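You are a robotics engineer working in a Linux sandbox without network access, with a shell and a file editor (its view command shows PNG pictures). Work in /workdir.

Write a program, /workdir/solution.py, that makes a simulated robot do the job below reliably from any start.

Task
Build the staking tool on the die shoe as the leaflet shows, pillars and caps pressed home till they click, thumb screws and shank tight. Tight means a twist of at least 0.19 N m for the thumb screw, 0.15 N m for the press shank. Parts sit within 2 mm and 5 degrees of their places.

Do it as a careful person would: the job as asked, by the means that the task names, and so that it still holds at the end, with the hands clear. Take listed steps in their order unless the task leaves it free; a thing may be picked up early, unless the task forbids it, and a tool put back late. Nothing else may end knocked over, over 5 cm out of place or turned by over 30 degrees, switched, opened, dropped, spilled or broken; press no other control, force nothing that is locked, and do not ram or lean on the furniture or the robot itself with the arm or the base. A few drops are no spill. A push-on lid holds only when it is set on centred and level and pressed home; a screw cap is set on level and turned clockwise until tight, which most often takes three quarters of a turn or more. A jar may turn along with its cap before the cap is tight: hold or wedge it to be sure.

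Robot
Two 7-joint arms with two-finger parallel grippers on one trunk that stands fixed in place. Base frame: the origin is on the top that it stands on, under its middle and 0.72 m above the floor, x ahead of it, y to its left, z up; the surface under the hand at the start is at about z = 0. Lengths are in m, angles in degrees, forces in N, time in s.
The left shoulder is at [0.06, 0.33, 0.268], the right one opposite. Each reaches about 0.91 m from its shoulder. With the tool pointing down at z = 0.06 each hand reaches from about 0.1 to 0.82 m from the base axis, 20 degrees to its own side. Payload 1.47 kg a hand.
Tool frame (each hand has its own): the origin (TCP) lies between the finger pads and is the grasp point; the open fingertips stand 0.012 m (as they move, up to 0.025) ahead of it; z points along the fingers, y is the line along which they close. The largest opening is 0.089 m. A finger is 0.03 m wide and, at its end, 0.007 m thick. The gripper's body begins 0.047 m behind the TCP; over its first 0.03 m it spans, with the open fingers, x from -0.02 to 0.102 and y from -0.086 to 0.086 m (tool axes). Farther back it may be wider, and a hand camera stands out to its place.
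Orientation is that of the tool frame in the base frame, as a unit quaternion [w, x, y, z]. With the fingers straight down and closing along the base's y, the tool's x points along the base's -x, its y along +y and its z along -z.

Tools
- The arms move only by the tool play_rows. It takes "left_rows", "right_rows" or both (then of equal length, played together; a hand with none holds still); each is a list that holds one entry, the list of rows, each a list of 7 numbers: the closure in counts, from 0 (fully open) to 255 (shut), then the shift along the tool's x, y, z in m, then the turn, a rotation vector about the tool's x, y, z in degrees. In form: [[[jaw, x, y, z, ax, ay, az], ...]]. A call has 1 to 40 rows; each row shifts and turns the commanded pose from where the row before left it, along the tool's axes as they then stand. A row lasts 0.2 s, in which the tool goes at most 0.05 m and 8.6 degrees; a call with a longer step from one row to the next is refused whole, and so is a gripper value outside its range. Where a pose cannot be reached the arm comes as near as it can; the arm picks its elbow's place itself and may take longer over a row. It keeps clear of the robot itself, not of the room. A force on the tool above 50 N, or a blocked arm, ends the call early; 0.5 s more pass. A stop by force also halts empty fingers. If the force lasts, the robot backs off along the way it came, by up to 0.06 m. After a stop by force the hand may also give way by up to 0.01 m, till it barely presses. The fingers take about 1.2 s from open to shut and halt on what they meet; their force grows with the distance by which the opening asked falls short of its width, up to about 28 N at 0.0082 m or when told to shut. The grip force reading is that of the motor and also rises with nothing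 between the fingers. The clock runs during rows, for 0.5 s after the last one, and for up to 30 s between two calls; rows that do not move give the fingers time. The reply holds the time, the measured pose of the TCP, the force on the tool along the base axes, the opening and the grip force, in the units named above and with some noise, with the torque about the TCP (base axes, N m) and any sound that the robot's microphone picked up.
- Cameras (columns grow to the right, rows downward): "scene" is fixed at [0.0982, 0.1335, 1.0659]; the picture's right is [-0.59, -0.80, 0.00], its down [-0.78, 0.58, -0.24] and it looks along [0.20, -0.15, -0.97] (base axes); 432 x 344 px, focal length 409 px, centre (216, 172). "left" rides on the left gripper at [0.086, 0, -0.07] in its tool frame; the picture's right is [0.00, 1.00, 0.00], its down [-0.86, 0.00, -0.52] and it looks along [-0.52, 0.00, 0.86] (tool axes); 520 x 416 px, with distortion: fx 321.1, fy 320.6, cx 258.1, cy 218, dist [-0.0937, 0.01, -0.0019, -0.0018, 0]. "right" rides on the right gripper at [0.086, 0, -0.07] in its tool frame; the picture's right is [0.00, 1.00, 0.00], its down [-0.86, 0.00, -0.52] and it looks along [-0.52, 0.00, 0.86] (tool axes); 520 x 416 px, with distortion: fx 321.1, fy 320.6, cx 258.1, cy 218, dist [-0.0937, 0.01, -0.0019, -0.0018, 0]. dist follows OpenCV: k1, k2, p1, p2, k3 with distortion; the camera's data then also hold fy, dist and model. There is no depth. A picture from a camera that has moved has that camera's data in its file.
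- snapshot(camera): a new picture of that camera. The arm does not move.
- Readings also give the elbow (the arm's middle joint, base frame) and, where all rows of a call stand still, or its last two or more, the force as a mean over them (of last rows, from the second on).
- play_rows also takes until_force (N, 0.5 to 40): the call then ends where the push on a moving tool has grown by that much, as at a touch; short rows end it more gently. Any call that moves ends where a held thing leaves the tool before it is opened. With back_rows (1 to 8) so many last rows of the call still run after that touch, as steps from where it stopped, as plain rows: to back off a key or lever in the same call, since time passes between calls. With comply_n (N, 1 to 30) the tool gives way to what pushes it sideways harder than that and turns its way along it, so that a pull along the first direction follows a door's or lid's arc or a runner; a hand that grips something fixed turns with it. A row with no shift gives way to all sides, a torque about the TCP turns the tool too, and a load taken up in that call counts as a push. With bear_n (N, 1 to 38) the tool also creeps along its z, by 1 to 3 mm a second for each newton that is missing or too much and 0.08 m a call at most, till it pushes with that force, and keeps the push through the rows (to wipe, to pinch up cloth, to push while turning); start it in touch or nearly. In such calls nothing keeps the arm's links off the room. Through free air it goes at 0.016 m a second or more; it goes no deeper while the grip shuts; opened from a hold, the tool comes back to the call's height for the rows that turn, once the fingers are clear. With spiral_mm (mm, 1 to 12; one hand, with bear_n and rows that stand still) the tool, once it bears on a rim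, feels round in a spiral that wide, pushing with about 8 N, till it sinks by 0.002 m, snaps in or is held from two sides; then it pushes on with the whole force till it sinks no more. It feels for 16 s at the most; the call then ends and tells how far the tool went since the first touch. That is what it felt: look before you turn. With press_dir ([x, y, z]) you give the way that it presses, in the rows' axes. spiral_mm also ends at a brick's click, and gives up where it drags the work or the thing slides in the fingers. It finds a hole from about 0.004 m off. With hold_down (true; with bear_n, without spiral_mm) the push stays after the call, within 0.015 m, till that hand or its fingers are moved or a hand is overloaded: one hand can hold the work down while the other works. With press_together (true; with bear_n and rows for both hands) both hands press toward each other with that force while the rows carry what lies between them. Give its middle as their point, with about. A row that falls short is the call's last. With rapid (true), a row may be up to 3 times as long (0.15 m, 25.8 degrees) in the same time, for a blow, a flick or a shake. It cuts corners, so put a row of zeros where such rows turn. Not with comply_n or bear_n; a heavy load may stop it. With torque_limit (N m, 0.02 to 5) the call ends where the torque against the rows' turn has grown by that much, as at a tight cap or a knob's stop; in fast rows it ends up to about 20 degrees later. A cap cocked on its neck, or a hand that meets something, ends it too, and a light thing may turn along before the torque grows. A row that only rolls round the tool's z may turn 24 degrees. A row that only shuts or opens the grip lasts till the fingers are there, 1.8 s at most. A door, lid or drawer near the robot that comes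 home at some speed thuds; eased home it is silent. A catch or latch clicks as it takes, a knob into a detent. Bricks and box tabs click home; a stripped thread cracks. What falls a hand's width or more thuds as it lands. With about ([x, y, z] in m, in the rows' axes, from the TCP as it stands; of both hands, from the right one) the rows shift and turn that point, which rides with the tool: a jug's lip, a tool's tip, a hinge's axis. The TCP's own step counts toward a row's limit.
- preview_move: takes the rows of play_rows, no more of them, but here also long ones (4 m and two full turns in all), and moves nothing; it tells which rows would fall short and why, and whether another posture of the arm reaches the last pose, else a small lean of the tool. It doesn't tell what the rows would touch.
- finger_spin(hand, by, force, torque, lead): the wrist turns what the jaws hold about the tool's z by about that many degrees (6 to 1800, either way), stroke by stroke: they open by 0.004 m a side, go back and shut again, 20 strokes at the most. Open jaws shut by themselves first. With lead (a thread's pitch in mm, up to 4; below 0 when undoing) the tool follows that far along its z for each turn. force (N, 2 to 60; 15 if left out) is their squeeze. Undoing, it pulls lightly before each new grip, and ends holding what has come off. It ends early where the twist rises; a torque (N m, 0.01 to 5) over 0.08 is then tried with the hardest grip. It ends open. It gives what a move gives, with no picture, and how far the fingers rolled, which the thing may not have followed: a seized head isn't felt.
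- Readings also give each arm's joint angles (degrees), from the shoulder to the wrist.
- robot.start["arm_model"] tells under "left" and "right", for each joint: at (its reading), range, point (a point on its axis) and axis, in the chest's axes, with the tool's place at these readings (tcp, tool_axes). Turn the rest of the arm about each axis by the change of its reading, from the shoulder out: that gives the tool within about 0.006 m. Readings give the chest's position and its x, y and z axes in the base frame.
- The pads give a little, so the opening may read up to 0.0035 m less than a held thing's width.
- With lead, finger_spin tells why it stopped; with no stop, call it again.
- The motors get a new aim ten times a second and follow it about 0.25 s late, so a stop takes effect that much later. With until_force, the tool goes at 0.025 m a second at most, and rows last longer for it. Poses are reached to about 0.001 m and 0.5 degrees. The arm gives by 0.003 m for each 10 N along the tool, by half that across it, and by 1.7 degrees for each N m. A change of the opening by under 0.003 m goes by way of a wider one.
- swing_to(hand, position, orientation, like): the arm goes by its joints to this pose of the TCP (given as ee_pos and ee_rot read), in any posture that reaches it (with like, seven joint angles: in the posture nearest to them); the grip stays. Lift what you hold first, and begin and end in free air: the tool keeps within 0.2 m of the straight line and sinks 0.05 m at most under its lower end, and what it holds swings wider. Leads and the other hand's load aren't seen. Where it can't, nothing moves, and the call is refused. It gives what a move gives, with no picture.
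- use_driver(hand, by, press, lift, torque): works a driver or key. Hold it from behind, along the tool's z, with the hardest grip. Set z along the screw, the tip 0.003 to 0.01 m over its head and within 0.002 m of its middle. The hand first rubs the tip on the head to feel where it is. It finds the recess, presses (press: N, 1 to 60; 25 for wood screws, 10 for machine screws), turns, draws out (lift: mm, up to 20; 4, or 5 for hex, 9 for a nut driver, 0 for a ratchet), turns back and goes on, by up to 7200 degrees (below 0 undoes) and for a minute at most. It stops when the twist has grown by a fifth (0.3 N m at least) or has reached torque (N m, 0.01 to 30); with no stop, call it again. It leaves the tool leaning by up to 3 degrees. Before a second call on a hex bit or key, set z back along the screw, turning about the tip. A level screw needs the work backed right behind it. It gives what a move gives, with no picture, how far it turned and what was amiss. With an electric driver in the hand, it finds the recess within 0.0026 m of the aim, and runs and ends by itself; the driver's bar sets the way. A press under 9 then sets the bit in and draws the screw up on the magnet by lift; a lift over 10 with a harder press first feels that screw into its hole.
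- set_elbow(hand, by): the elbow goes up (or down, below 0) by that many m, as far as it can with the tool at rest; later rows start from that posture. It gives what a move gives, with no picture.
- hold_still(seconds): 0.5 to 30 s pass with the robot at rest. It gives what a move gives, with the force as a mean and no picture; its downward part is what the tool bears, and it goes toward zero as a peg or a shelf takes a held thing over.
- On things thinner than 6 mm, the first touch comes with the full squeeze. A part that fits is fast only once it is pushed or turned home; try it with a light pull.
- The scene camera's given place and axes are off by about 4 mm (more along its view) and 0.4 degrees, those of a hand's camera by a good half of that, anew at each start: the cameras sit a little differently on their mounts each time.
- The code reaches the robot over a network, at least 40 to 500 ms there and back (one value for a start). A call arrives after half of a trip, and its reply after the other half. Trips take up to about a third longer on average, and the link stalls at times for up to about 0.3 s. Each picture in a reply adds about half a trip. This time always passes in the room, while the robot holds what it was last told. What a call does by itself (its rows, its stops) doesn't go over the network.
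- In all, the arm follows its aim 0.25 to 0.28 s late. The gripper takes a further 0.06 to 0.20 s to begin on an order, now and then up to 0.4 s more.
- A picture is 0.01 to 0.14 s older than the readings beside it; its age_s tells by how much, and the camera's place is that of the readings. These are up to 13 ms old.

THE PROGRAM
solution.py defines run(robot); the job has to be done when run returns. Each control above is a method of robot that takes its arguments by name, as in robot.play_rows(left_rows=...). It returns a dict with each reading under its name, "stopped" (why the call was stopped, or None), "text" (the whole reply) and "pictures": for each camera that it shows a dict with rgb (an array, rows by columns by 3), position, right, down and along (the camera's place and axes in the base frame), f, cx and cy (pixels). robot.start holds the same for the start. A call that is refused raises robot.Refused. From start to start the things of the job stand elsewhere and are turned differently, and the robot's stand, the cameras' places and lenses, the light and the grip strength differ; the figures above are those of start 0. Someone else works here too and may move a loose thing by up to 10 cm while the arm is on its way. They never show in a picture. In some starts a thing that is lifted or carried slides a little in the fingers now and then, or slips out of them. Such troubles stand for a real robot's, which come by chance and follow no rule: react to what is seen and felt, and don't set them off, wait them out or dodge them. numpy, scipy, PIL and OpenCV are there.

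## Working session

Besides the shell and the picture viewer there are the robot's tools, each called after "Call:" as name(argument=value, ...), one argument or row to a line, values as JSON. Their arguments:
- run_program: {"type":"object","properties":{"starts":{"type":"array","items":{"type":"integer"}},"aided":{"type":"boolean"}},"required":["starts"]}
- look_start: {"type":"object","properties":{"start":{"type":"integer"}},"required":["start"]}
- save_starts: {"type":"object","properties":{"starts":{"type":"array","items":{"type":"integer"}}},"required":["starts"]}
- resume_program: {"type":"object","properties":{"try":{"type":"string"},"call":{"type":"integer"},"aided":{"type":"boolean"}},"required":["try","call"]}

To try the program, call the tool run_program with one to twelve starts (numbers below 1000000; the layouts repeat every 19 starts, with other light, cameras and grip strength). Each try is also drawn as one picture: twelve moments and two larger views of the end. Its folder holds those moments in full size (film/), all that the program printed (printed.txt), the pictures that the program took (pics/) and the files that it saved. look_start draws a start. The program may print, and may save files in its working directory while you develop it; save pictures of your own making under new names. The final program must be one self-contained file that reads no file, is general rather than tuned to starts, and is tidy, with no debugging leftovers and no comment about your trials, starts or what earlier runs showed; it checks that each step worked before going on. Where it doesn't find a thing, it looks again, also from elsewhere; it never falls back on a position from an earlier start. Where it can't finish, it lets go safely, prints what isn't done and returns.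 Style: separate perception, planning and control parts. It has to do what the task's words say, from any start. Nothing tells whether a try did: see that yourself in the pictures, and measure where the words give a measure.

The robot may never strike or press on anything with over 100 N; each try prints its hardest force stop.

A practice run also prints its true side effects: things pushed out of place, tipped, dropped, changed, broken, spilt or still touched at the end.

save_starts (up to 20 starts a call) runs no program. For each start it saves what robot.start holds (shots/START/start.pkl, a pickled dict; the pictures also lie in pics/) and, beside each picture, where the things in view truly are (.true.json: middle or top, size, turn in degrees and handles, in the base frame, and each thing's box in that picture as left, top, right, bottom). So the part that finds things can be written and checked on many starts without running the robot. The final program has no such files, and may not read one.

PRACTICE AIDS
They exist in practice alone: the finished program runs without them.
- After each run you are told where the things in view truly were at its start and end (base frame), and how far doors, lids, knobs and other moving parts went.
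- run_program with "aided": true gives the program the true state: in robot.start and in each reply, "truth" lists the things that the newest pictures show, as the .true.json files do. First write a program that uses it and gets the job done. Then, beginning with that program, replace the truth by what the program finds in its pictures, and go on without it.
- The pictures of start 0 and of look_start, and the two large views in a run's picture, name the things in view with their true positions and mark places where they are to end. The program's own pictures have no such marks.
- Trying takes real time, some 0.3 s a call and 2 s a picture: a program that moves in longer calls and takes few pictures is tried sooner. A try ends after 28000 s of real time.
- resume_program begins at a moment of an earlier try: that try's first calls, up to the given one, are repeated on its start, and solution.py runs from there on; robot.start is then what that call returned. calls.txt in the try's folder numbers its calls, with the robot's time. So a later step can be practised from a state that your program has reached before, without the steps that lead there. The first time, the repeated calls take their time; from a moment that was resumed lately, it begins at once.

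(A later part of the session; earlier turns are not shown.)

```bash
cd /workdir; cat dev/src/30_plan.py
```

```text
# ==================================================================================================
# Planning: grips
# ==================================================================================================

PAD_HALF_WIDTH, PAD_LENGTH = 14 * MM, 36 * MM
PAD_FRICTION = 12.0
ALL_AROUND = np.arange(0, 360, 15)

# Where a part is to go: its frame, the turns about the vertical that are as good, the height of the
# surface around it, from how far above it may be let go, and whether it has to be held along its axis.
Berth = namedtuple("Berth", "frame yaws deck leeway axial")

# A way to hold a part: the tool in the part's frame, the part's width there, which of its twin frames
# it takes in the berth, and how far above that the fingers are clear of the deck.
Grip = namedtuple("Grip", "cost tool width twin drop")


def shortage(value, enough):
    """A cost that is 0 while the value is enough, and 1 where it is down to nothing."""
    return np.maximum(1 - value / enough, 0) ** 2


def pinch_frames(part):
    """The part's frame, spun in each way that leaves it alike and its y axis about level. Most level first."""
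    if isinstance(part.shape, Block):
        frames = part.frame @ part.shape.twins[:2]
    else:
        level = np.degrees(np.arctan2(part.frame[2, 1], part.frame[2, 0]))
        frames = part.frame @ turn(Z, ALL_AROUND + (level if abs(part.axis[2]) < 0.9999 else 0))
    return frames[np.abs(frames[:, 2, 1]) < 0.55]


def grips_at_lean(shape, lying, berth, lean):
    """Grips with the tool turned this far from the part's axis, for the part lying in the given frame."""
    turned = turn(Y, lean) @ DOWN
    twin = min(shape.twins, key=lambda twin: (berth.frame @ twin @ turned)[2, 2].round(3))
    stands = np.array([lying, berth.frame @ twin])
    leans = np.degrees(np.arccos(np.clip(-(stands @ turned)[:, 2, 2], -1, 1)))
    if leans.max() > 95 or (berth.axial and leans[1] > 1):
        return []
    axes = turned[np.ix_([0, 2], [0, 2])]
    flank, halves = shape.flank[:, :2] @ axes, shape.flank[:, 2]
    offsets = [0] if berth.axial else np.arange(-30, 31, 2) * MM
    depths = np.arange(max(flank[:, 1].min(), -45 * MM), min(flank[:, 1].max(), 20 * MM) + 8 * MM, 0.7 * MM)
    tips = np.array(list(itertools.product(offsets, depths)))
    corners = np.array([[tips[:, 0] + side * 15 * MM, 0 * tips[:, 0], tips[:, 1]] for side in (-1, 1)]).swapaxes(1, 2)
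    floors = lying[2, 3] - shape.depth_below(lying), berth.deck
    spare = [transform(stand @ turned, corners)[..., 2].min(axis=0) - floor for stand, floor in zip(stands, floors)]
    drops = np.maximum(2.5 * MM - spare[1], 0)
    keep = (spare[0] > 0.4 * MM) & (drops <= berth.leeway + MM)
    tips, spare, drops = tips[keep], spare[0][keep], np.minimum(drops[keep], berth.leeway)

    behind = tips[:, 1:] - flank[:, 1]
    inside = np.minimum(PAD_HALF_WIDTH - np.abs(flank[:, 0] - tips[:, :1]), np.minimum(behind, PAD_LENGTH - behind))
    widest = ((inside > -2 * MM) * halves).max(axis=1, initial=0)
    touch = (inside > 0) & (halves > widest[:, None] - 0.6 * MM)
    shares = touch / np.maximum(touch.sum(axis=1, keepdims=True), 1)
    centres, bite = shares @ flank, (inside * touch).max(axis=1, initial=0)
    extent = np.sqrt(12 * np.maximum(shares @ (flank ** 2).sum(axis=1) - (centres ** 2).sum(axis=1), 1e-12))
    levels = (stands @ turned)[:, 2, [2, 0]] * [1, -1]
    lever = np.abs((shape.balance @ axes - centres) @ levels.T).max(axis=1)
    strain = shape.weight * lever / (PAD_FRICTION * extent / 4)
    costs = (((leans / 50) ** 2).sum() + 0.7 * (leans[1] > 1) + 4 * shortage(extent, 14 * MM) + 3 * shortage(bite, 10 * MM) + 4 * strain ** 2
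             + 0.5 * ((centres[:, 0] - tips[:, 0]) / PAD_HALF_WIDTH) ** 2 + 0.4 * shortage(spare, 4 * MM)
             + drops / 0.02 + 0.4 * (drops > 0) + (tips[:, 1] - flank[:, 1].min()) / 0.1)
    costs[(extent < 4 * MM) | (bite < 1.5 * MM) | (strain > 0.8)] = np.inf
    order = np.argsort(costs)[:np.isfinite(costs).sum()]
    order = order[np.unique(np.round(tips[order] / (8 * MM, 5 * MM)), axis=0, return_index=True)[1]]
    return [Grip(costs[k], turned @ shift([tips[k, 0], 0, tips[k, 1] - tip_reach(2 * widest[k])]), 2 * widest[k],
                 twin, drops[k]) for k in order]


def grips(shape, lying, berth):
    """The grips that suit both where a part lies and its berth, best first."""
    found = [grip for lean in range(-180, 180, 15) for grip in grips_at_lean(shape, lying, berth, lean)]
    if abs(lying[2, 2]) < 0.99:
        found += [grip._replace(tool=grip.tool @ turn(Z, 180)) for grip in found]
    return (grip for grip in sorted(found, key=lambda grip: grip.cost)
            if gaps(grip.tool[None], hand_boxes(grip.width)[3:], shape.cloud)[0] > 5 * MM)


# ==================================================================================================
# Planning: poses and paths
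# ==================================================================================================

FAR = 0.03
BOX_MARGINS = np.array([0, 1, 2, 5, 5, 5, 6, 6])[:, None, None] * np.array([[-MM], [MM]])
FINGER_GAPS = {7 * MM: 0, 4 * MM: 0.5, 2 * MM: 1.5}
HAND_HEIGHT, LOAD_HEIGHT, BLIND_HEIGHT = 0.11, 0.075, 0.32

Reach = namedtuple("Reach", "cost side frame posture opening")
Transfer = namedtuple("Transfer", "cost pick place grip drop")


def gaps(frames, boxes, points):
    """For each frame, how far the points stay from the boxes and their mirror images, up to FAR."""
    extremes = transform(frames, hand_corners(boxes).reshape(-1, 3)).reshape(-1, 3)
    points = points[((points > extremes.min(axis=0) - FAR) & (points < extremes.max(axis=0) + FAR)).all(axis=1)]
    x, y, z = np.moveaxis(np.float32((points - origin(frames)[:, None]) @ frames[:, :3, :3]), 2, 0).copy()
    y = np.abs(y)
    least = np.full(len(frames), FAR)
    for (x0, y0, z0), (x1, y1, z1) in np.float32(boxes):
        beyond = functools.reduce(np.maximum, (x0 - x, x - x1, y0 - y, y - y1, z0 - z, z - z1))
        least = np.minimum(least, beyond.min(axis=1, initial=FAR))
    return least


def lowest(frames, boxes):
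    return transform(frames, hand_corners(boxes).reshape(-1, 3))[..., 2].min(axis=-1)


class Surroundings:
    """What there is to keep clear of: firm things, loose parts, clutter, the table and the wall."""

    def __init__(self, scene, trunk, without=None):
        def cloud(things):
            return np.vstack([np.zeros((0, 3))] + [thing.cloud() for thing in things if thing is not without])

        self.firm = np.vstack([trunk, cloud(scene.fixtures + scene.built)])
        self.loose, self.clutter = cloud(scene.loose), scene.clutter.cloud()
        if without is not None:
            self.clutter = self.clutter[cKDTree(without.cloud()).query(self.clutter)[0] > 6 * MM]
        self.tree = cKDTree(np.vstack([self.firm, self.loose]))
        self.wall = max([leaflet.bounds()[1, 0] for leaflet in scene.all_of(LEAFLET)], default=np.inf)

    def hand_costs(self, frames, boxes, enough):
        """The cost of having the hand at each frame, which is nil where it has enough room."""
        corners = transform(frames, hand_corners(boxes).reshape(-1, 3))
        costs = np.full(len(frames), np.inf)
        inside = np.flatnonzero((corners[..., 2] > 0.2 * MM).all(axis=1) & (corners[..., 0] < self.wall).all(axis=1))
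        if len(inside):
            firm, loose, clutter = (gaps(frames[inside], boxes, points) for points in (self.firm, self.loose, self.clutter))
            costs[inside] = (2 * shortage(firm, enough) + 3 * shortage(loose, enough) + 2 * shortage(clutter, enough)
                             + np.where(firm < 0.3 * MM, np.inf, 0) + 4 * (loose < 0))
        return costs


class Planner:
    """Chooses arms, poses and paths."""

    def __init__(self, chains, scene):
        self.chains, self.scene = chains, scene
        self.trunk = np.vstack([solid.cloud(7 * MM) for solid in trunk_solids(chain.shoulder for chain in chains.values())])
        self.parks = {side: self._park(side) for side in chains}
        self.parked_arms = {side: cKDTree(np.vstack([link.cloud(0.02) for link in chains[other].links(self.parks[other].posture)]))
                            for side, other in itertools.permutations(chains)}
        self.failed = []

    def _park(self, side):
        chain = self.chains[side]
        outward = np.sign(chain.shoulder[1])
        frame = shift(chain.shoulder + [0.16, 0.37 * outward, 0.08]) @ turn(Z, 150 * outward) @ DOWN
        return Reach(0, side, frame, chain.solve(frame[None], chain.upright(frame[None]))[0][0], FULL_OPENING)

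    def _arm_costs(self, side, postures, surroundings):
        """The cost of each posture for coming near a joint's limit, the robot itself or the room."""
        chain = self.chains[side]
        slack = np.degrees(np.minimum(postures - chain.limits[:, 0], chain.limits[:, 1] - postures))
        spine = chain.spine(postures)[:, 1:]
        points = spine[:, :-1] + np.linspace(0, 1, 7)[:, None, None, None] * np.diff(spine, axis=1)
        distances = [tree.query(points, distance_upper_bound=0.12)[0] for tree in (surroundings.tree, self.parked_arms[side])]
        room = np.min(distances + [points[..., 2], surroundings.wall - points[..., 0]], axis=(0, 1)) - chain.LINK_RADII[1:]
        aside = np.linalg.norm((spine[:, 1:] - chain.shoulder)[..., :2], axis=2).min(axis=1)
        room = np.minimum(room.min(axis=1), aside - 0.13)
        costs = (2 * shortage(slack, 25).sum(axis=1) + shortage(np.abs(postures[:, 5]), 0.35) + 3 * shortage(room, 0.05)
                 + 0.05 * (postures[:, [2, 4, 6]] ** 2).sum(axis=1) + 0.3 * np.maximum(postures[:, 1], 0) ** 2)
        return np.where((slack.min(axis=1) < 3) | (room < 3 * MM), np.inf, costs)

    def _best_reach(self, side, frames, costs, openings, surroundings, start=None):
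        """The cheapest of these frames for an arm, with its way from a start posture counted, if any."""
        keep = np.argsort(costs)[:min(np.isfinite(costs).sum(), 48)]
        if not len(keep):
            return Reach(np.inf, side, None, None, None)
        frames, chain = frames[keep], self.chains[side]
        postures, solved = chain.solve(frames, chain.upright(frames))
        costs = np.where(solved, costs[keep] + self._arm_costs(side, postures, surroundings), np.inf)
        if start is not None:
            costs += 0.15 * np.abs(postures - start).max(axis=1)
        for failed in self.failed:
            if failed.side == side:
                costs += 3 * (np.abs(frames - failed.frame)[:, :3] < [0.3, 0.3, 0.3, 0.02]).all(axis=(1, 2))
        best = costs.argmin()
        return Reach(costs[best], side, frames[best], postures[best], openings[keep[best]])

    @staticmethod
    def _finger_costs(frames, width, surroundings):
        """The cost of standing at each frame with the fingers open about this width, and that opening."""
        costs, openings = np.full(len(frames), np.inf), np.zeros(len(frames))
        for gap, penalty in FINGER_GAPS.items():
            if costs.min() > penalty + 0.3:
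                boxes = hand_boxes(width + 2 * gap) + BOX_MARGINS
                boxes[0, 0, 1], boxes[0, 1, 2] = width / 2, tip_reach(width)
                trial = penalty + surroundings.hand_costs(frames, boxes, 6 * MM)
                costs, openings = np.minimum(trial, costs), np.where(trial < costs, width + 2 * gap, openings)
        return costs, openings

    def _places(self, berth, grip, shape, surroundings):
        """The tool's frames for letting go in the berth, their costs and openings, and their heights above it."""
        drops = np.unique(np.minimum(grip.drop + np.array([0, 5, 10]) * MM, berth.leeway))
        yaws, drops = np.array(list(itertools.product(berth.yaws, drops))).T
        frames = shift(origin(berth.frame) + np.outer(drops, Z)) @ turn(Z, yaws) @ pose(berth.frame[:3, :3]) @ grip.twin @ grip.tool
        costs, openings = self._finger_costs(frames, shape.size[1], surroundings)
        return frames, costs + (drops - grip.drop) / 0.01, openings

    def transfer(self, part, berth, active):
        """The best way to take a part to a berth, or None. The arm that is active is slightly preferred."""
        surroundings, pinches = Surroundings(self.scene, self.trunk, without=part), pinch_frames(part)
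        best = Transfer(np.inf, None, None, None, None)
        for grip in itertools.islice(grips(part.shape, pinches[0], berth), 200) if len(pinches) else ():
            if grip.cost + 0.8 > best.cost:
                break
            self.scene.keep_alive()
            picks = pinches @ grip.tool
            costs, openings = self._finger_costs(picks, part.shape.size[1], surroundings)
            costs += 4 * picks[:, 2, 1] ** 2
            if grip.cost + costs.min() + 0.3 > best.cost or np.isinf(costs.min()):
                continue
            places = self._places(berth, grip, part.shape, surroundings)
            for side in self.chains:
                pick = self._best_reach(side, picks, costs, openings, surroundings)
                if grip.cost + pick.cost + places[1].min() < best.cost:
                    place = self._best_reach(side, *places, surroundings, start=pick.posture)
                    cost = grip.cost + pick.cost + place.cost + 0.2 * (side != active)
                    if cost < best.cost:
                        drop = (place.frame @ inverse(grip.tool))[2, 3] - berth.frame[2, 3]
                        best = Transfer(cost, pick, place, grip, drop)
        return best if best.pick else None

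    def free_berths(self, shape, rest, near):
        """Berths on the open mat for a shape at this rest, the roomiest and nearest first."""
        surroundings, grid = Surroundings(self.scene, self.trunk), Grid([(0.24, -0.5), (0.48, 0.5)], 0.02)
        spots = grid.points(np.argwhere(np.ones(grid.size)), 0)
        obstacles = np.vstack([surroundings.firm, surroundings.loose, surroundings.clutter])
        room = cKDTree(obstacles[:, :2]).query(spots[:, :2])[0]
        costs = 6 * shortage(room, 0.08 + shape.size[0] / 2) + np.linalg.norm(spots[:, :2] - near[:2], axis=1)
        for _ in range(3):
            spot = spots[costs.argmin()]
            costs[np.linalg.norm(spots - spot, axis=1) < 0.1] = np.inf
            yield Berth(shift(spot + shape.depth_below(rest) * Z) @ rest, ALL_AROUND, 0, 0, False)

    def put_down(self, load, side, near):
        """A reach for letting go of the load on the open mat, upright if the grip allows, or None."""
        surroundings = Surroundings(self.scene, self.trunk)
        for rest in [np.eye(4)] + load.shape.side_rests():
            for berth, twin in itertools.product(self.free_berths(load.shape, rest, near), load.shape.twins):
                grip = Grip(0, inverse(load.frame), None, twin, 0)
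                reach = self._best_reach(side, *self._places(berth, grip, load.shape, surroundings), surroundings)
                if np.isfinite(reach.cost):
                    return reach
        return None

    def above(self, thing, reach, opening, postures):
        """A reach straight down onto a thing, with the fingertips this far below its top."""
        surroundings = Surroundings(self.scene, self.trunk, without=thing)
        height = thing.bounds()[1, 2] - reach + tip_reach(opening)
        frames = shift([*thing.position[:2], height]) @ turn(Z, ALL_AROUND) @ DOWN
        costs = surroundings.hand_costs(frames, hand_boxes(opening) + BOX_MARGINS, 6 * MM)
        return self._either_arm(frames, costs, opening, surroundings, postures)

    def _either_arm(self, frames, costs, opening, surroundings, postures):
        reaches = [self._best_reach(side, frames, costs, np.full(len(frames), opening), surroundings, posture)
                   for side, posture in postures.items()]
        best = min(reaches, key=lambda reach: reach.cost)
        return best if np.isfinite(best.cost) else None

    def view(self, point, distance, tilt, postures, seen_from=()):
        """A reach from which a camera looks at a point, about this far from the vertical, or None.

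        postures holds the arms that may be used. Directions from which it was seen already are avoided.
        """
        surroundings = Surroundings(self.scene, self.trunk)
        yaws, leans, distances = np.array(list(itertools.product(
            ALL_AROUND[::2], (-15, 0, 15, 31, 46), (distance, distance + 0.07)))).T
        cameras = shift(point) @ turn(Z, yaws) @ turn(Y, -leans) @ DOWN @ pose(CAMERA_IN_TOOL[:3, :3]) @ shift(np.outer(-distances, Z))
        frames, sights = cameras @ inverse(CAMERA_IN_TOOL), -cameras[:, :3, 2]
        boxes = hand_boxes(FULL_OPENING) + BOX_MARGINS
        rays = point + np.multiply.outer(np.arange(0.04, distance, 0.008), sights)
        hidden = (surroundings.tree.query(rays, distance_upper_bound=0.012)[0] < 0.012).any(axis=0)
        costs = (((np.degrees(np.arccos(sights[:, 2].clip(-1, 1))) - tilt) / 20) ** 2 + 12 * (distances - distance) + 3 * hidden
                 + sum(3 * shortage(np.linalg.norm(sights - unit(eye - point), axis=1), 0.9) for eye in seen_from))
        costs[lowest(frames, boxes) < HAND_HEIGHT - 0.01] = np.inf
        costs += surroundings.hand_costs(frames, boxes, 0.02)
        return self._either_arm(frames, costs, FULL_OPENING, surroundings, postures)

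    def route(self, start, goal, load=None):
        """Reaches through which to swing from above one pose to above another, or None.

        load is the thing in the hand, placed in the tool's frame.
        """
        surroundings, chain = Surroundings(self.scene, self.trunk), self.chains[start.side]
        boxes = hand_boxes(goal.opening) + BOX_MARGINS
        floor = BLIND_HEIGHT if not self.scene.fixtures else LOAD_HEIGHT if load else HAND_HEIGHT
        if load:
            boxes = np.concatenate([boxes, [load.bounds()]])
        hops = np.ceil((np.abs(goal.posture - start.posture) / np.radians([50] * 6 + [130])).max())
        best, least = None, np.inf
        for rise, tuck in sorted(itertools.product(np.arange(0, 0.26, 0.025), (0, 0.08, 0.16)), key=sum):
            if 8 * (rise + tuck) >= least:
                break
            keys = np.linspace(start.posture, goal.posture, 1 + int(max(hops, 3 if tuck else 1)))
            frames = chain.forward(keys)[0]
            frames[0], frames[-1] = start.frame, goal.frame
            frames[1:-1, :2, 3] -= tuck * unit(frames[1:-1, :2, 3] - chain.shoulder[:2])
            frames[:, 2, 3] += np.maximum(floor + rise - lowest(frames, boxes), 0)
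            keys, solved = chain.solve(frames, keys)
            path = np.concatenate([np.linspace(a, b, 2 + int(np.abs(b - a).max() / 0.05)) for a, b in zip(keys, keys[1:])])
            tools = chain.forward(path)[0]
            if not solved.all() or lowest(tools, boxes).min() < floor - 0.015:
                continue
            cost = (8 * (rise + tuck) + 4 * surroundings.hand_costs(tools, boxes, 0.018).max()
                    + 0.3 * self._arm_costs(start.side, path, surroundings).max())
            if cost < least:
                best, least = [goal._replace(frame=frame, posture=key) for frame, key in zip(frames, keys)], cost
        return best
```

```bash
cd /workdir; cat dev/src/40_control.py
```

```text
# ==================================================================================================
# Control
# ==================================================================================================

class Mishap(Exception):
    """Something went wrong from which the job may recover."""


class Dropped(Mishap):
    """The part has left the hand."""


class Link:
    """Passes calls to the robot, and keeps its latest readings and what it has heard."""

    def __init__(self, robot):
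        self.robot, self.readings, self.sounds = robot, dict(robot.start), []
        self._last_call = time.monotonic()

    def keep_alive(self):
        """Breaks a long silence, so that the connection stays up while the program computes."""
        if time.monotonic() - self._last_call > 20:
            self.call("hold_still", seconds=0.5)

    def call(self, control, **arguments):
        try:
            reply = getattr(self.robot, control)(**arguments)
        except self.robot.Refused as refusal:
            raise Mishap(f"the robot refused: {refusal}") from refusal
        self._last_call = time.monotonic()
        self.readings.update(reply)
        self.sounds += (reply.get("heard") or "").replace(",", " ").split()
        return reply


class Arm:
    """One arm with its gripper and camera. It keeps track of the pose that it was last told to take."""

    def __init__(self, link, side):
        self.link, self.side = link, side
        self.chain = Chain(link.readings, side)
        self.camera = Camera(link.readings["pictures"][side])
        self._aim, self._jaw = self._measured(), 0

    def _reading(self, name):
        return self.link.readings[f"{self.side}_{name}"]

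    def _measured(self):
        w, x, y, z = self._reading("ee_rot")
        return pose(Rotation.from_quat([x, y, z, w]).as_matrix(), self._reading("ee_pos"))

    @property
    def frame(self):
        return shift(self.camera.bias) @ self._measured()

    @property
    def aim(self):
        return shift(self.camera.bias) @ self._aim

    @property
    def posture(self):
        return np.radians(self._reading("joint angles"))

    @property
    def opening(self):
        return self._reading("opening")

    @property
    def holding(self):
        return self._jaw == 255 and self.opening > 2 * MM

    def solids(self):
        corners = transform(self.frame, hand_corners(hand_boxes(self.opening)))
        return self.chain.links(self.posture) + [Solid(box) for box in corners]

    def _check(self, reply):
        """Raises if a move was cut short, upon which the arm aims at where it is."""
        if reply["stopped"]:
            self._aim = self._measured()
            raise (Dropped if "left the tool" in reply["stopped"] else Mishap)(reply["stopped"])

    def _play(self, rows, **options):
        return self.link.call("play_rows", **{f"{self.side}_rows": [rows]}, **options)

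    def _rows(self, goal, step):
        """The frames along the straight way to a goal, and the rows that lead from one to the next."""
        twist = twist_between(self._aim, shift(-self.camera.bias) @ goal)
        count = int(1 + max(np.linalg.norm(twist[:3]) / step, np.degrees(np.linalg.norm(twist[3:])) / 6))
        frames = nudge(self._aim, np.linspace(0 * twist, twist, count + 1))
        steps = [twist_between(np.eye(4), inverse(a) @ b) for a, b in zip(frames, frames[1:])]
        return frames, [[self._jaw, *change[:3].tolist(), *np.degrees(change[3:]).tolist()] for change in steps]

    def can_move(self, goal):
        reply = self.link.call("preview_move", **{f"{self.side}_rows": [self._rows(goal, 0.04)[1]]})
        return "fall short" not in reply["text"]

    def move(self, goal, step=0.025, until_force=None):
        """Goes straight to a pose. Returns whether a touch of the given force ended the move early."""
        frames, rows = self._rows(goal, step)
        way = unit(origin(frames[-1]) - origin(frames[0]))
        for first in range(0, len(rows), 40):
            reply = self._play(rows[first:first + 40], **{"until_force": until_force} if until_force else {})
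            if "as much as was asked" in (reply["stopped"] or ""):
                nearest = frames[np.linalg.norm(origin(frames) - origin(self._measured()), axis=1).argmin()]
                self._aim = shift(way * (way @ (origin(self._measured()) - origin(nearest)))) @ nearest
                return True
            self._check(reply)
        self._aim = frames[-1]
        return False

    def rise(self, height):
        self.move(shift(height * Z) @ self.aim)

    def push(self, goal, force, step):
        """Goes on toward a pose while each touch still gives way. Returns whether it ends in touch."""
        while True:
            before = origin(self.aim)
            touched = self.move(goal, step, force)
            if not touched or np.linalg.norm(origin(self.aim) - before) < 0.8 * MM:
                return touched

    def swing(self, reach):
        """Goes to a nearby pose by the joints or, where the robot finds no way, in a straight line."""
        goal = shift(-self.camera.bias) @ reach.frame
        x, y, z, w = Rotation.from_matrix(goal[:3, :3]).as_quat().tolist()
        try:
            reply = self.link.call("swing_to", hand=self.side, position=origin(goal).tolist(), orientation=[w, x, y, z],
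                                   like=np.degrees(reach.posture).tolist())
        except Mishap:
            if not self.can_move(reach.frame):
                raise
            self.move(reach.frame)
        else:
            self._check(reply)
            self._aim = goal

    def set_opening(self, opening):
        """Moves the fingers; at 0 they squeeze what is between them."""
        jaw = int(np.clip(round(255 * (1 - opening / FULL_OPENING)), 0, 255))
        if jaw != self._jaw:
            self._jaw = jaw
            self._check(self._play([[jaw, 0, 0, 0, 0, 0, 0]]))

    def spin(self, degrees, lead, torque):
        """Turns a threaded part between the fingers, which end open. Returns whether it met the torque."""
        reply = self.link.call("finger_spin", hand=self.side, by=degrees, force=25, torque=torque,
                               lead=float(np.sign(degrees) * lead / MM))
        self._aim, self._jaw = self._measured(), int(255 * (1 - self.opening / FULL_OPENING))
        return "twist" in (reply["stopped"] or "")
```

```bash
cd /workdir; cat dev/src/50_job.py
```

```text
# ==================================================================================================
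# The job
# ==================================================================================================

@dataclass(frozen=True)
class Step:
    """A part's place in the tool, in millimetres along the shoe and above the table.

    foot is where its lower end comes to rest and entry where that first meets its hole or pin. deck is
    the surface around it, and leeway how far above its place it may be let go. A threaded part is
    then screwed down by travel.
    """
    shape: Shape
    offset: float
    foot: float
    entry: float
    deck: float
    leeway: float = 0
    clicks: bool = False
    lead: float = 0
    travel: float = 0


def both(shape, offset, **place):
    return [Step(shape, side * offset, **place) for side in (-1, 1)]


LOWER_STEPS = [*both(DOWEL, 23, foot=4, entry=20, deck=20, leeway=8),
               Step(ANVIL, 0, foot=20, entry=34, deck=20, leeway=3),
               *both(POST, 47, foot=4, entry=20, deck=20, leeway=8),
               *both(PILLAR, 72, foot=4, entry=20, deck=20, leeway=6, clicks=True),
               *both(SPRING, 72, foot=20, entry=96, deck=20, leeway=40),
               Step(PLATE, 0, foot=68, entry=96, deck=62),
               *both(PUNCH, 7, foot=45, entry=80, deck=80, leeway=20),
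               Step(BACKING, 0, foot=80, entry=89, deck=80)]
SCREW_STEPS = both(SCREW, 33, foot=79.4, entry=96, deck=96, leeway=6, lead=1, travel=4.4)
SHANK_STEP = Step(SHANK, 0, foot=96.3, entry=96.3, deck=96, lead=1.5, travel=7.3)
CAP_STEPS = both(CAP, 72, foot=87, entry=96, deck=80, leeway=2, clicks=True)

PARTS = {BACKING: 1, PLATE: 1, SPRING: 2, ANVIL: 1, SCREW: 2, POST: 2, CAP: 2, PILLAR: 2, SHANK: 1, PUNCH: 2, DOWEL: 2}
PECKS = np.vstack([np.zeros(3), ring(1.3 * MM, 0, 6), ring(2.6 * MM, 0, 10)])
TIGHTENING_TORQUE = 0.3
CLICK_FORCE = 32
AWKWARD = 9


class Unfinished(Exception):
    """The job cannot go on."""


class Workcell:
    """The two arms over the table, of which one works while the other is parked."""

    def __init__(self, robot):
        self.link = Link(robot)
        self.scene = Scene(self.link.keep_alive)
        self.arms = {side: Arm(self.link, side) for side in ("left", "right")}
        self.planner = Planner({side: arm.chain for side, arm in self.arms.items()}, self.scene)
        self.trunk = trunk_solids(arm.chain.shoulder for arm in self.arms.values())
        self.arm = self.arms["left"]

    def postures(self, *sides):
        return {side: self.arms[side].posture for side in sides or self.arms}

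    def park(self, arm):
        park = self.planner.parks[arm.side]
        if np.linalg.norm(origin(arm.frame) - origin(park.frame)) > 0.08:
            self._cross(arm, park, None)

    def travel(self, reach, load=None):
        """Brings an arm to the clear air over a pose, and makes it the working one."""
        self.arm = self.arms[reach.side]
        for arm in self.arms.values():
            if arm is not self.arm:
                self.park(arm)
        self._cross(self.arm, reach, load)

    def _cross(self, arm, reach, load):
        route = self.planner.route(Reach(0, arm.side, arm.aim, arm.posture, arm.opening), reach, load)
        try:
            if not route:
                raise Mishap("there is no clear way")
            if route[0].frame[2, 3] > arm.aim[2, 3] + 2 * MM:
                arm.move(route[0].frame)
            if not load:
                arm.set_opening(reach.opening)
            for stop in route[1:]:
                arm.swing(stop)
            if route[-1].frame[2, 3] > reach.frame[2, 3] + 2 * MM and not arm.can_move(reach.frame):
                raise Mishap("the pose is out of reach")
        except Dropped:
            raise
        except Mishap:
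            self.planner.failed.append(reach)
            raise

    def snapshot(self):
        picture = self.link.call("snapshot", camera=self.arm.side)["pictures"][self.arm.side]
        return View(picture, self.arm.camera, self.trunk + [solid for arm in self.arms.values() for solid in arm.solids()])

    def look(self, point, distance, tilt, count=1, sides=()):
        """Up to count views of a point, from different directions."""
        views = []
        for _ in range(count + 2):
            reach = self.planner.view(point, distance, tilt, self.postures(*sides), [origin(view.frame) for view in views])
            if reach is None:
                break
            try:
                self.travel(reach)
            except Mishap as mishap:
                print(f"No view from there: {mishap}")
                continue
            views.append(self.snapshot())
            if len(views) == count:
                break
        return views

    def scan(self, xs, ys, distance, tilt=0, jitter=0):
        """Views of a grid of points on the table, each by the arm on its side."""
        views = []
        for number, y in enumerate(sorted(ys, reverse=self.arm.side == "left")):
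            for x in xs[::(-1) ** number]:
                point = np.array([x, y, 0]) + jitter * self.scene.rng.uniform(-1, 1, 3) * [1, 1, 0]
                for leaflet in self.scene.all_of(LEAFLET):
                    low, high = leaflet.bounds()
                    if low[1] < point[1] < high[1]:
                        point[0] = min(point[0], low[0] - 0.05)
                views += self.look(point, distance, tilt, sides=["left" if y > 0 else "right"])
        return views


class Job:
    """Finds the parts and builds them into the tool, step by step."""

    def __init__(self, robot):
        self.cell = Workcell(robot)
        self.scene, self.planner = self.cell.scene, self.cell.planner
        self.fitted = {}
        self.load = None
        self.tasks = ([(self.fit, step) for step in LOWER_STEPS + SCREW_STEPS]
                      + [(self.fasten, step) for step in SCREW_STEPS[::-1]]
                      + [(self.fit, SHANK_STEP), (self.fasten, SHANK_STEP)]
                      + [(self.fit, step) for step in CAP_STEPS])

    def run(self):
        try:
            self.explore()
            while self.tasks:
                task, step = self.tasks[0]
                task(step)
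                print(f"Done: {task.__name__} the {step.shape.name}")
                self.tasks.pop(0)
        except Unfinished as reason:
            print(f"Stopped: {reason}. Not done: "
                  + ", ".join(f"{task.__name__} the {step.shape.name}" for task, step in self.tasks))
        self.withdraw()

    # ---------------------------------------------------------------------------------------------- finding

    def explore(self):
        """Finds the fixtures from high up, calibrates the cameras on them and takes stock of the parts."""
        for jitter in (0, 0.06, 0.1):
            self.scene.fixtures = []
            self.scene.find_fixtures(self.cell.scan([0.42], (0.68, 0.36, 0.08, -0.08, -0.42), 0.52, jitter=jitter))
            if self.scene.all_of(SHOE) and self.scene.all_of(LEAFLET):
                break
        else:
            raise Unfinished("the die shoe and the leaflet aren't both in sight")
        views = []
        for side in sorted(self.cell.arms, key=lambda side: side != self.cell.arm.side):
            outward = 1 if side == "left" else -1
            views += self.cell.scan((0.17, 0.36, 0.55), outward * np.array([0.11, 0.33, 0.55]), 0.33)
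            views += self.cell.look(self.scene.all_of(SHOE)[0].position, 0.23, 30, count=3, sides=[side])
        self.scene.take_stock(views, {BACKING: 1, PLATE: 1}, TABLE)
        self.scene.calibrate(views)
        self.scene.take_stock(views, PARTS, TABLE)
        self.scene.update_clutter(views)

    def search(self, shape, near=None):
        """Looks for the missing parts of a shape about a point, or else all over the table."""
        if near is None:
            views = self.cell.scan((0.15, 0.35, 0.55), np.linspace(-0.55, 0.55, 6), 0.3, tilt=15, jitter=0.05)
        else:
            views = self.cell.look(near * [1, 1, 0], 0.3, 25, count=3)
        self.scene.review(views)
        self.scene.take_stock(views, {shape: PARTS[shape]}, TABLE if near is None else around(near, 0.25))
        self.scene.update_clutter(views)

    def locate(self, shape):
        """A loose part of this shape, just seen from close by."""
        shoe, surveys = self.scene.all_of(SHOE)[0], 0
        for _ in range(12):
            known = [part for part in self.scene.loose if part.shape is shape]
            if not known:
                if surveys == 3:
                    break
                if surveys:
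                    self.scene.phantoms.clear()
                self.search(shape)
                surveys += 1
                continue
            part = min(known, key=lambda part: np.linalg.norm(part.position - shoe.position))
            views = self.cell.look(part.position, 0.22, 25, count=2)
            moved = self.scene.relocate(part, views)
            if moved is None:
                self.search(shape, part.position)
                continue
            self.scene.update_clutter(views)
            if moved < 0.04:
                return part
        raise Unfinished(f"no {shape.name} is to be found")

    # ---------------------------------------------------------------------------------------------- handling

    def pick(self, part, plan):
        """Takes a part up, and notes how it sits in the hand."""
        self.cell.travel(plan.pick)
        arm = self.cell.arm
        part.frame = plan.pick.frame @ inverse(plan.grip.tool)
        if arm.move(plan.pick.frame, 5 * MM, until_force=5) and arm.aim[2, 3] > plan.pick.frame[2, 3] + 2 * MM:
            self.planner.failed.append(plan.pick)
            raise Mishap("the hand met something on its way down")
        fit = self.scene.settle(part, [self.cell.snapshot()], ON_SURFACE, 2 * MM)
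        if fit.quality < 0.15 or np.linalg.norm(origin(fit.frame) - part.position) > 3.5 * MM:
            raise Mishap("it is no longer between the fingers")
        held = inverse(plan.grip.tool)
        held[[0, 2], 3] = (inverse(arm.frame) @ fit.frame)[[0, 2], 3]
        arm.set_opening(0)
        if not plan.grip.width - 4 * MM < arm.opening < plan.grip.width + 2 * MM:
            arm.set_opening(plan.pick.opening)
            self.planner.failed.append(plan.pick)
            raise Mishap("the fingers didn't close on it as expected")
        self.scene.loose.remove(part)
        self.load = Thing(part.shape, held)

    def carry(self, place, goal, height):
        """Brings the load this high over a goal frame. Returns the tool's frame that puts it there."""
        self.cell.travel(place, self.load)
        arm = self.cell.arm
        if arm.move(shift(height * Z) @ goal @ inverse(self.load.frame), 5 * MM, until_force=6):
            raise Mishap("it met something on its way down")
        if not arm.holding:
            raise Dropped("the hand is empty")
        part = Thing(self.load.shape, arm.frame @ self.load.frame)
        fit = self.scene.settle(part, [self.cell.snapshot()], slip_freedom(part, arm.frame, arm.opening), 3 * MM)
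        self.load.frame = inverse(arm.frame) @ fit.frame
        return goal @ inverse(self.load.frame)

    def let_go(self, opening):
        """Opens the fingers and draws them up clear of the part."""
        arm, top = self.cell.arm, Thing(self.load.shape, self.cell.arm.aim @ self.load.frame).bounds()[1, 2]
        arm.set_opening(opening)
        self.load = None
        arm.rise(top + 0.03 - lowest(arm.aim, hand_boxes(opening)[:1]))

    def set_down(self, place, goal):
        """Puts the load down on the mat."""
        shape = self.load.shape
        tool = self.carry(place, goal, 10 * MM)
        self.cell.arm.move(shift(-4 * MM * Z) @ tool, 1 * MM, until_force=3)
        self.let_go(place.opening)
        self.scene.loose.append(Thing(shape, goal))

    def restage(self, part):
        """Moves a part to the open mat, upright if the hand can turn it that far, else on its side."""
        for rest in [np.eye(4)] + part.shape.side_rests():
            for berth in itertools.islice(self.planner.free_berths(part.shape, rest, part.position), 2):
                plan = self.planner.transfer(part, berth, self.cell.arm.side)
                if plan:
                    return plan
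        return None

    def insert(self, step, home, drop):
        """Feels the load into its place, down to the height for letting go. Returns how high it is then."""
        arm, entry = self.cell.arm, (step.entry - step.foot) * MM
        for peck in PECKS:
            arm.move(shift(peck + (entry + 3 * MM) * Z) @ home)
            arm.push(shift(peck + (drop if drop > MM else -2.5 * MM) * Z) @ home, 6, 2 * MM)
            height = arm.aim[2, 3] - home[2, 3]
            if height < max(entry - 4 * MM, 2.5 * MM):
                return height
            arm.rise(3 * MM)
        raise Mishap("it doesn't go in")

    def press(self, part, force):
        """Presses on a part with the fingertips. Returns how far above its place its top is then."""
        opening = PILLAR.size[0] + 5 * MM if part.shape is SPRING else 0
        reach = self.planner.above(part, 0, opening, self.cell.postures(self.cell.arm.side))
        if reach is None:
            raise Mishap("it is out of reach")
        self.cell.travel(reach)
        arm = self.cell.arm
        if arm.move(shift(-4 * MM * Z) @ reach.frame, 3 * MM, until_force=4):
            arm.move(shift(-(3 + force / 3) * MM * Z) @ reach.frame, 1 * MM, until_force=force)
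        height = arm.frame[2, 3] - reach.frame[2, 3]
        arm.rise(0.03)
        return height

    def recover(self, mishap, shape):
        """Gets the hand free and clear after a mishap, and finds a part that it has lost."""
        print(f"Trouble with the {shape.name}: {mishap}")
        arm, load = self.cell.arm, self.load
        spot = origin(arm.frame)
        for _ in range(3):
            try:
                if self.load and arm.holding:
                    self.put_away()
                elif self.load:
                    self.load = None
                    self.search(shape, spot)
                return
            except Mishap as again:
                print(f"Trouble with the {shape.name}: {again}")
                spot = origin(arm.frame)
        if self.load:
            self.let_go(arm.opening + 10 * MM)

    def put_away(self):
        """Puts the load down on the open mat, as upright as the present grip allows."""
        found = self.planner.put_down(self.load, self.cell.arm.side, origin(self.cell.arm.frame))
        if found is None:
            raise Mishap("there is no room to put it down")
        self.set_down(found, found.frame @ self.load.frame)

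    def withdraw(self):
        for arm in self.cell.arms.values():
            try:
                self.cell.park(arm)
            except Mishap as mishap:
                print(f"The {arm.side} arm stays where it is: {mishap}")

    # ---------------------------------------------------------------------------------------------- the steps

    def berth(self, step):
        host = self.scene.all_of(BACKING if step.lead else SHOE)[0]
        frame = host.frame @ shift(step.offset * MM * X)
        frame[2, 3] = step.foot * MM + step.shape.size[2] / 2
        return Berth(frame, ALL_AROUND if isinstance(step.shape, Turned) else (0, 180), step.deck * MM,
                     step.leeway * MM, axial=step is SHANK_STEP)

    def fit(self, step):
        """Brings a part to its place and makes sure that it sits there."""
        for _ in range(10):
            try:
                part, berth = self.locate(step.shape), self.berth(step)
                plan = self.planner.transfer(part, berth, self.cell.arm.side)
                if plan is None:
                    plan = self.restage(part)
                    if plan is None:
                        raise Mishap("there is no way to grip it")
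                    self.pick(part, plan)
                    self.set_down(plan.place, plan.place.frame @ inverse(plan.grip.tool))
                    continue
                self.pick(part, plan)
                self.mount(step, plan)
                return
            except Mishap as mishap:
                self.recover(mishap, step.shape)
        raise Unfinished(f"the {step.shape.name} doesn't get to its place")

    def mount(self, step, plan):
        """Puts the load in its place, presses it home if need be, and checks it."""
        sounds, arm = self.cell.link.sounds, self.cell.arm
        sounds.clear()
        seat = shift(-plan.drop * Z) @ plan.place.frame @ inverse(plan.grip.tool)
        home = self.carry(plan.place, seat, (step.entry - step.foot + 10) * MM)
        height = self.insert(step, home, plan.drop)
        if step.lead and abs(self.load.axis[2]) > 0.998:
            arm.spin(180, step.lead * MM, TIGHTENING_TORQUE)
        self.let_go(plan.place.opening)
        part = Thing(step.shape, seat)
        self.scene.built.append(part)
        try:
            seen = self.scene.settle(part, [self.cell.snapshot()], UP_AND_DOWN, 2 * MM)
            sure = abs(height) < 1.5 * MM and seen.quality > CONVINCING and abs(seen.frame[2, 3] - seat[2, 3]) < 1.5 * MM
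            if step.clicks and "snap" not in sounds or not sure:
                if abs(self.press(part, CLICK_FORCE if step.clicks else 12)) > 1.7 * MM:
                    raise Mishap("it doesn't sit in its place")
            if step.shape is BACKING:
                self.measure_backing(part)
        except Mishap:
            self.scene.built.remove(part)
            self.scene.loose.append(part)
            raise
        self.fitted[step] = part

    def measure_backing(self, backing):
        """Notes where the backing plate lies, which nothing holds in place until the screws are in."""
        views = self.cell.look(backing.position, 0.15, 25, count=2, sides=[self.cell.arm.side])
        backing.frame = self.scene.settle(backing, views, ON_SURFACE, 2 * MM).frame

    def fasten(self, step):
        """Screws a threaded part down until it is tight."""
        for _ in range(4):
            try:
                if self.tighten(step):
                    return
                self.scene.built.remove(self.fitted[step])
                self.scene.loose.append(self.fitted.pop(step))
                self.fit(step)
            except Mishap as mishap:
                self.recover(mishap, step.shape)
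        raise Unfinished(f"the {step.shape.name} doesn't get tight")

    def tighten(self, step):
        """Turns a part by its head. Returns whether it ends tight and all the way down."""
        part, opening = self.fitted[step], step.shape.size[0] + 12 * MM
        reach = self.planner.above(part, 11 * MM, opening, self.cell.postures(self.cell.arm.side))
        if reach is None:
            raise Mishap("it is out of reach")
        self.cell.travel(reach)
        arm = self.cell.arm
        if arm.move(reach.frame, 4 * MM, until_force=5):
            raise Mishap("the hand met something on its way down")
        tight = False
        for _ in range(4):
            before = arm.frame[2, 3]
            tight = arm.spin(1800, step.lead * MM, TIGHTENING_TORQUE)
            if tight or before - arm.frame[2, 3] < 0.7 * step.lead * MM:
                break
        arm.set_opening(opening)
        arm.rise(0.04)
        if not tight:
            return False
        part.frame[2, 3] = (step.foot - step.travel) * MM + step.shape.size[2] / 2
        return abs(self.press(part, 5)) < 1.7 * MM


def run(robot):
    Job(robot).run()
```

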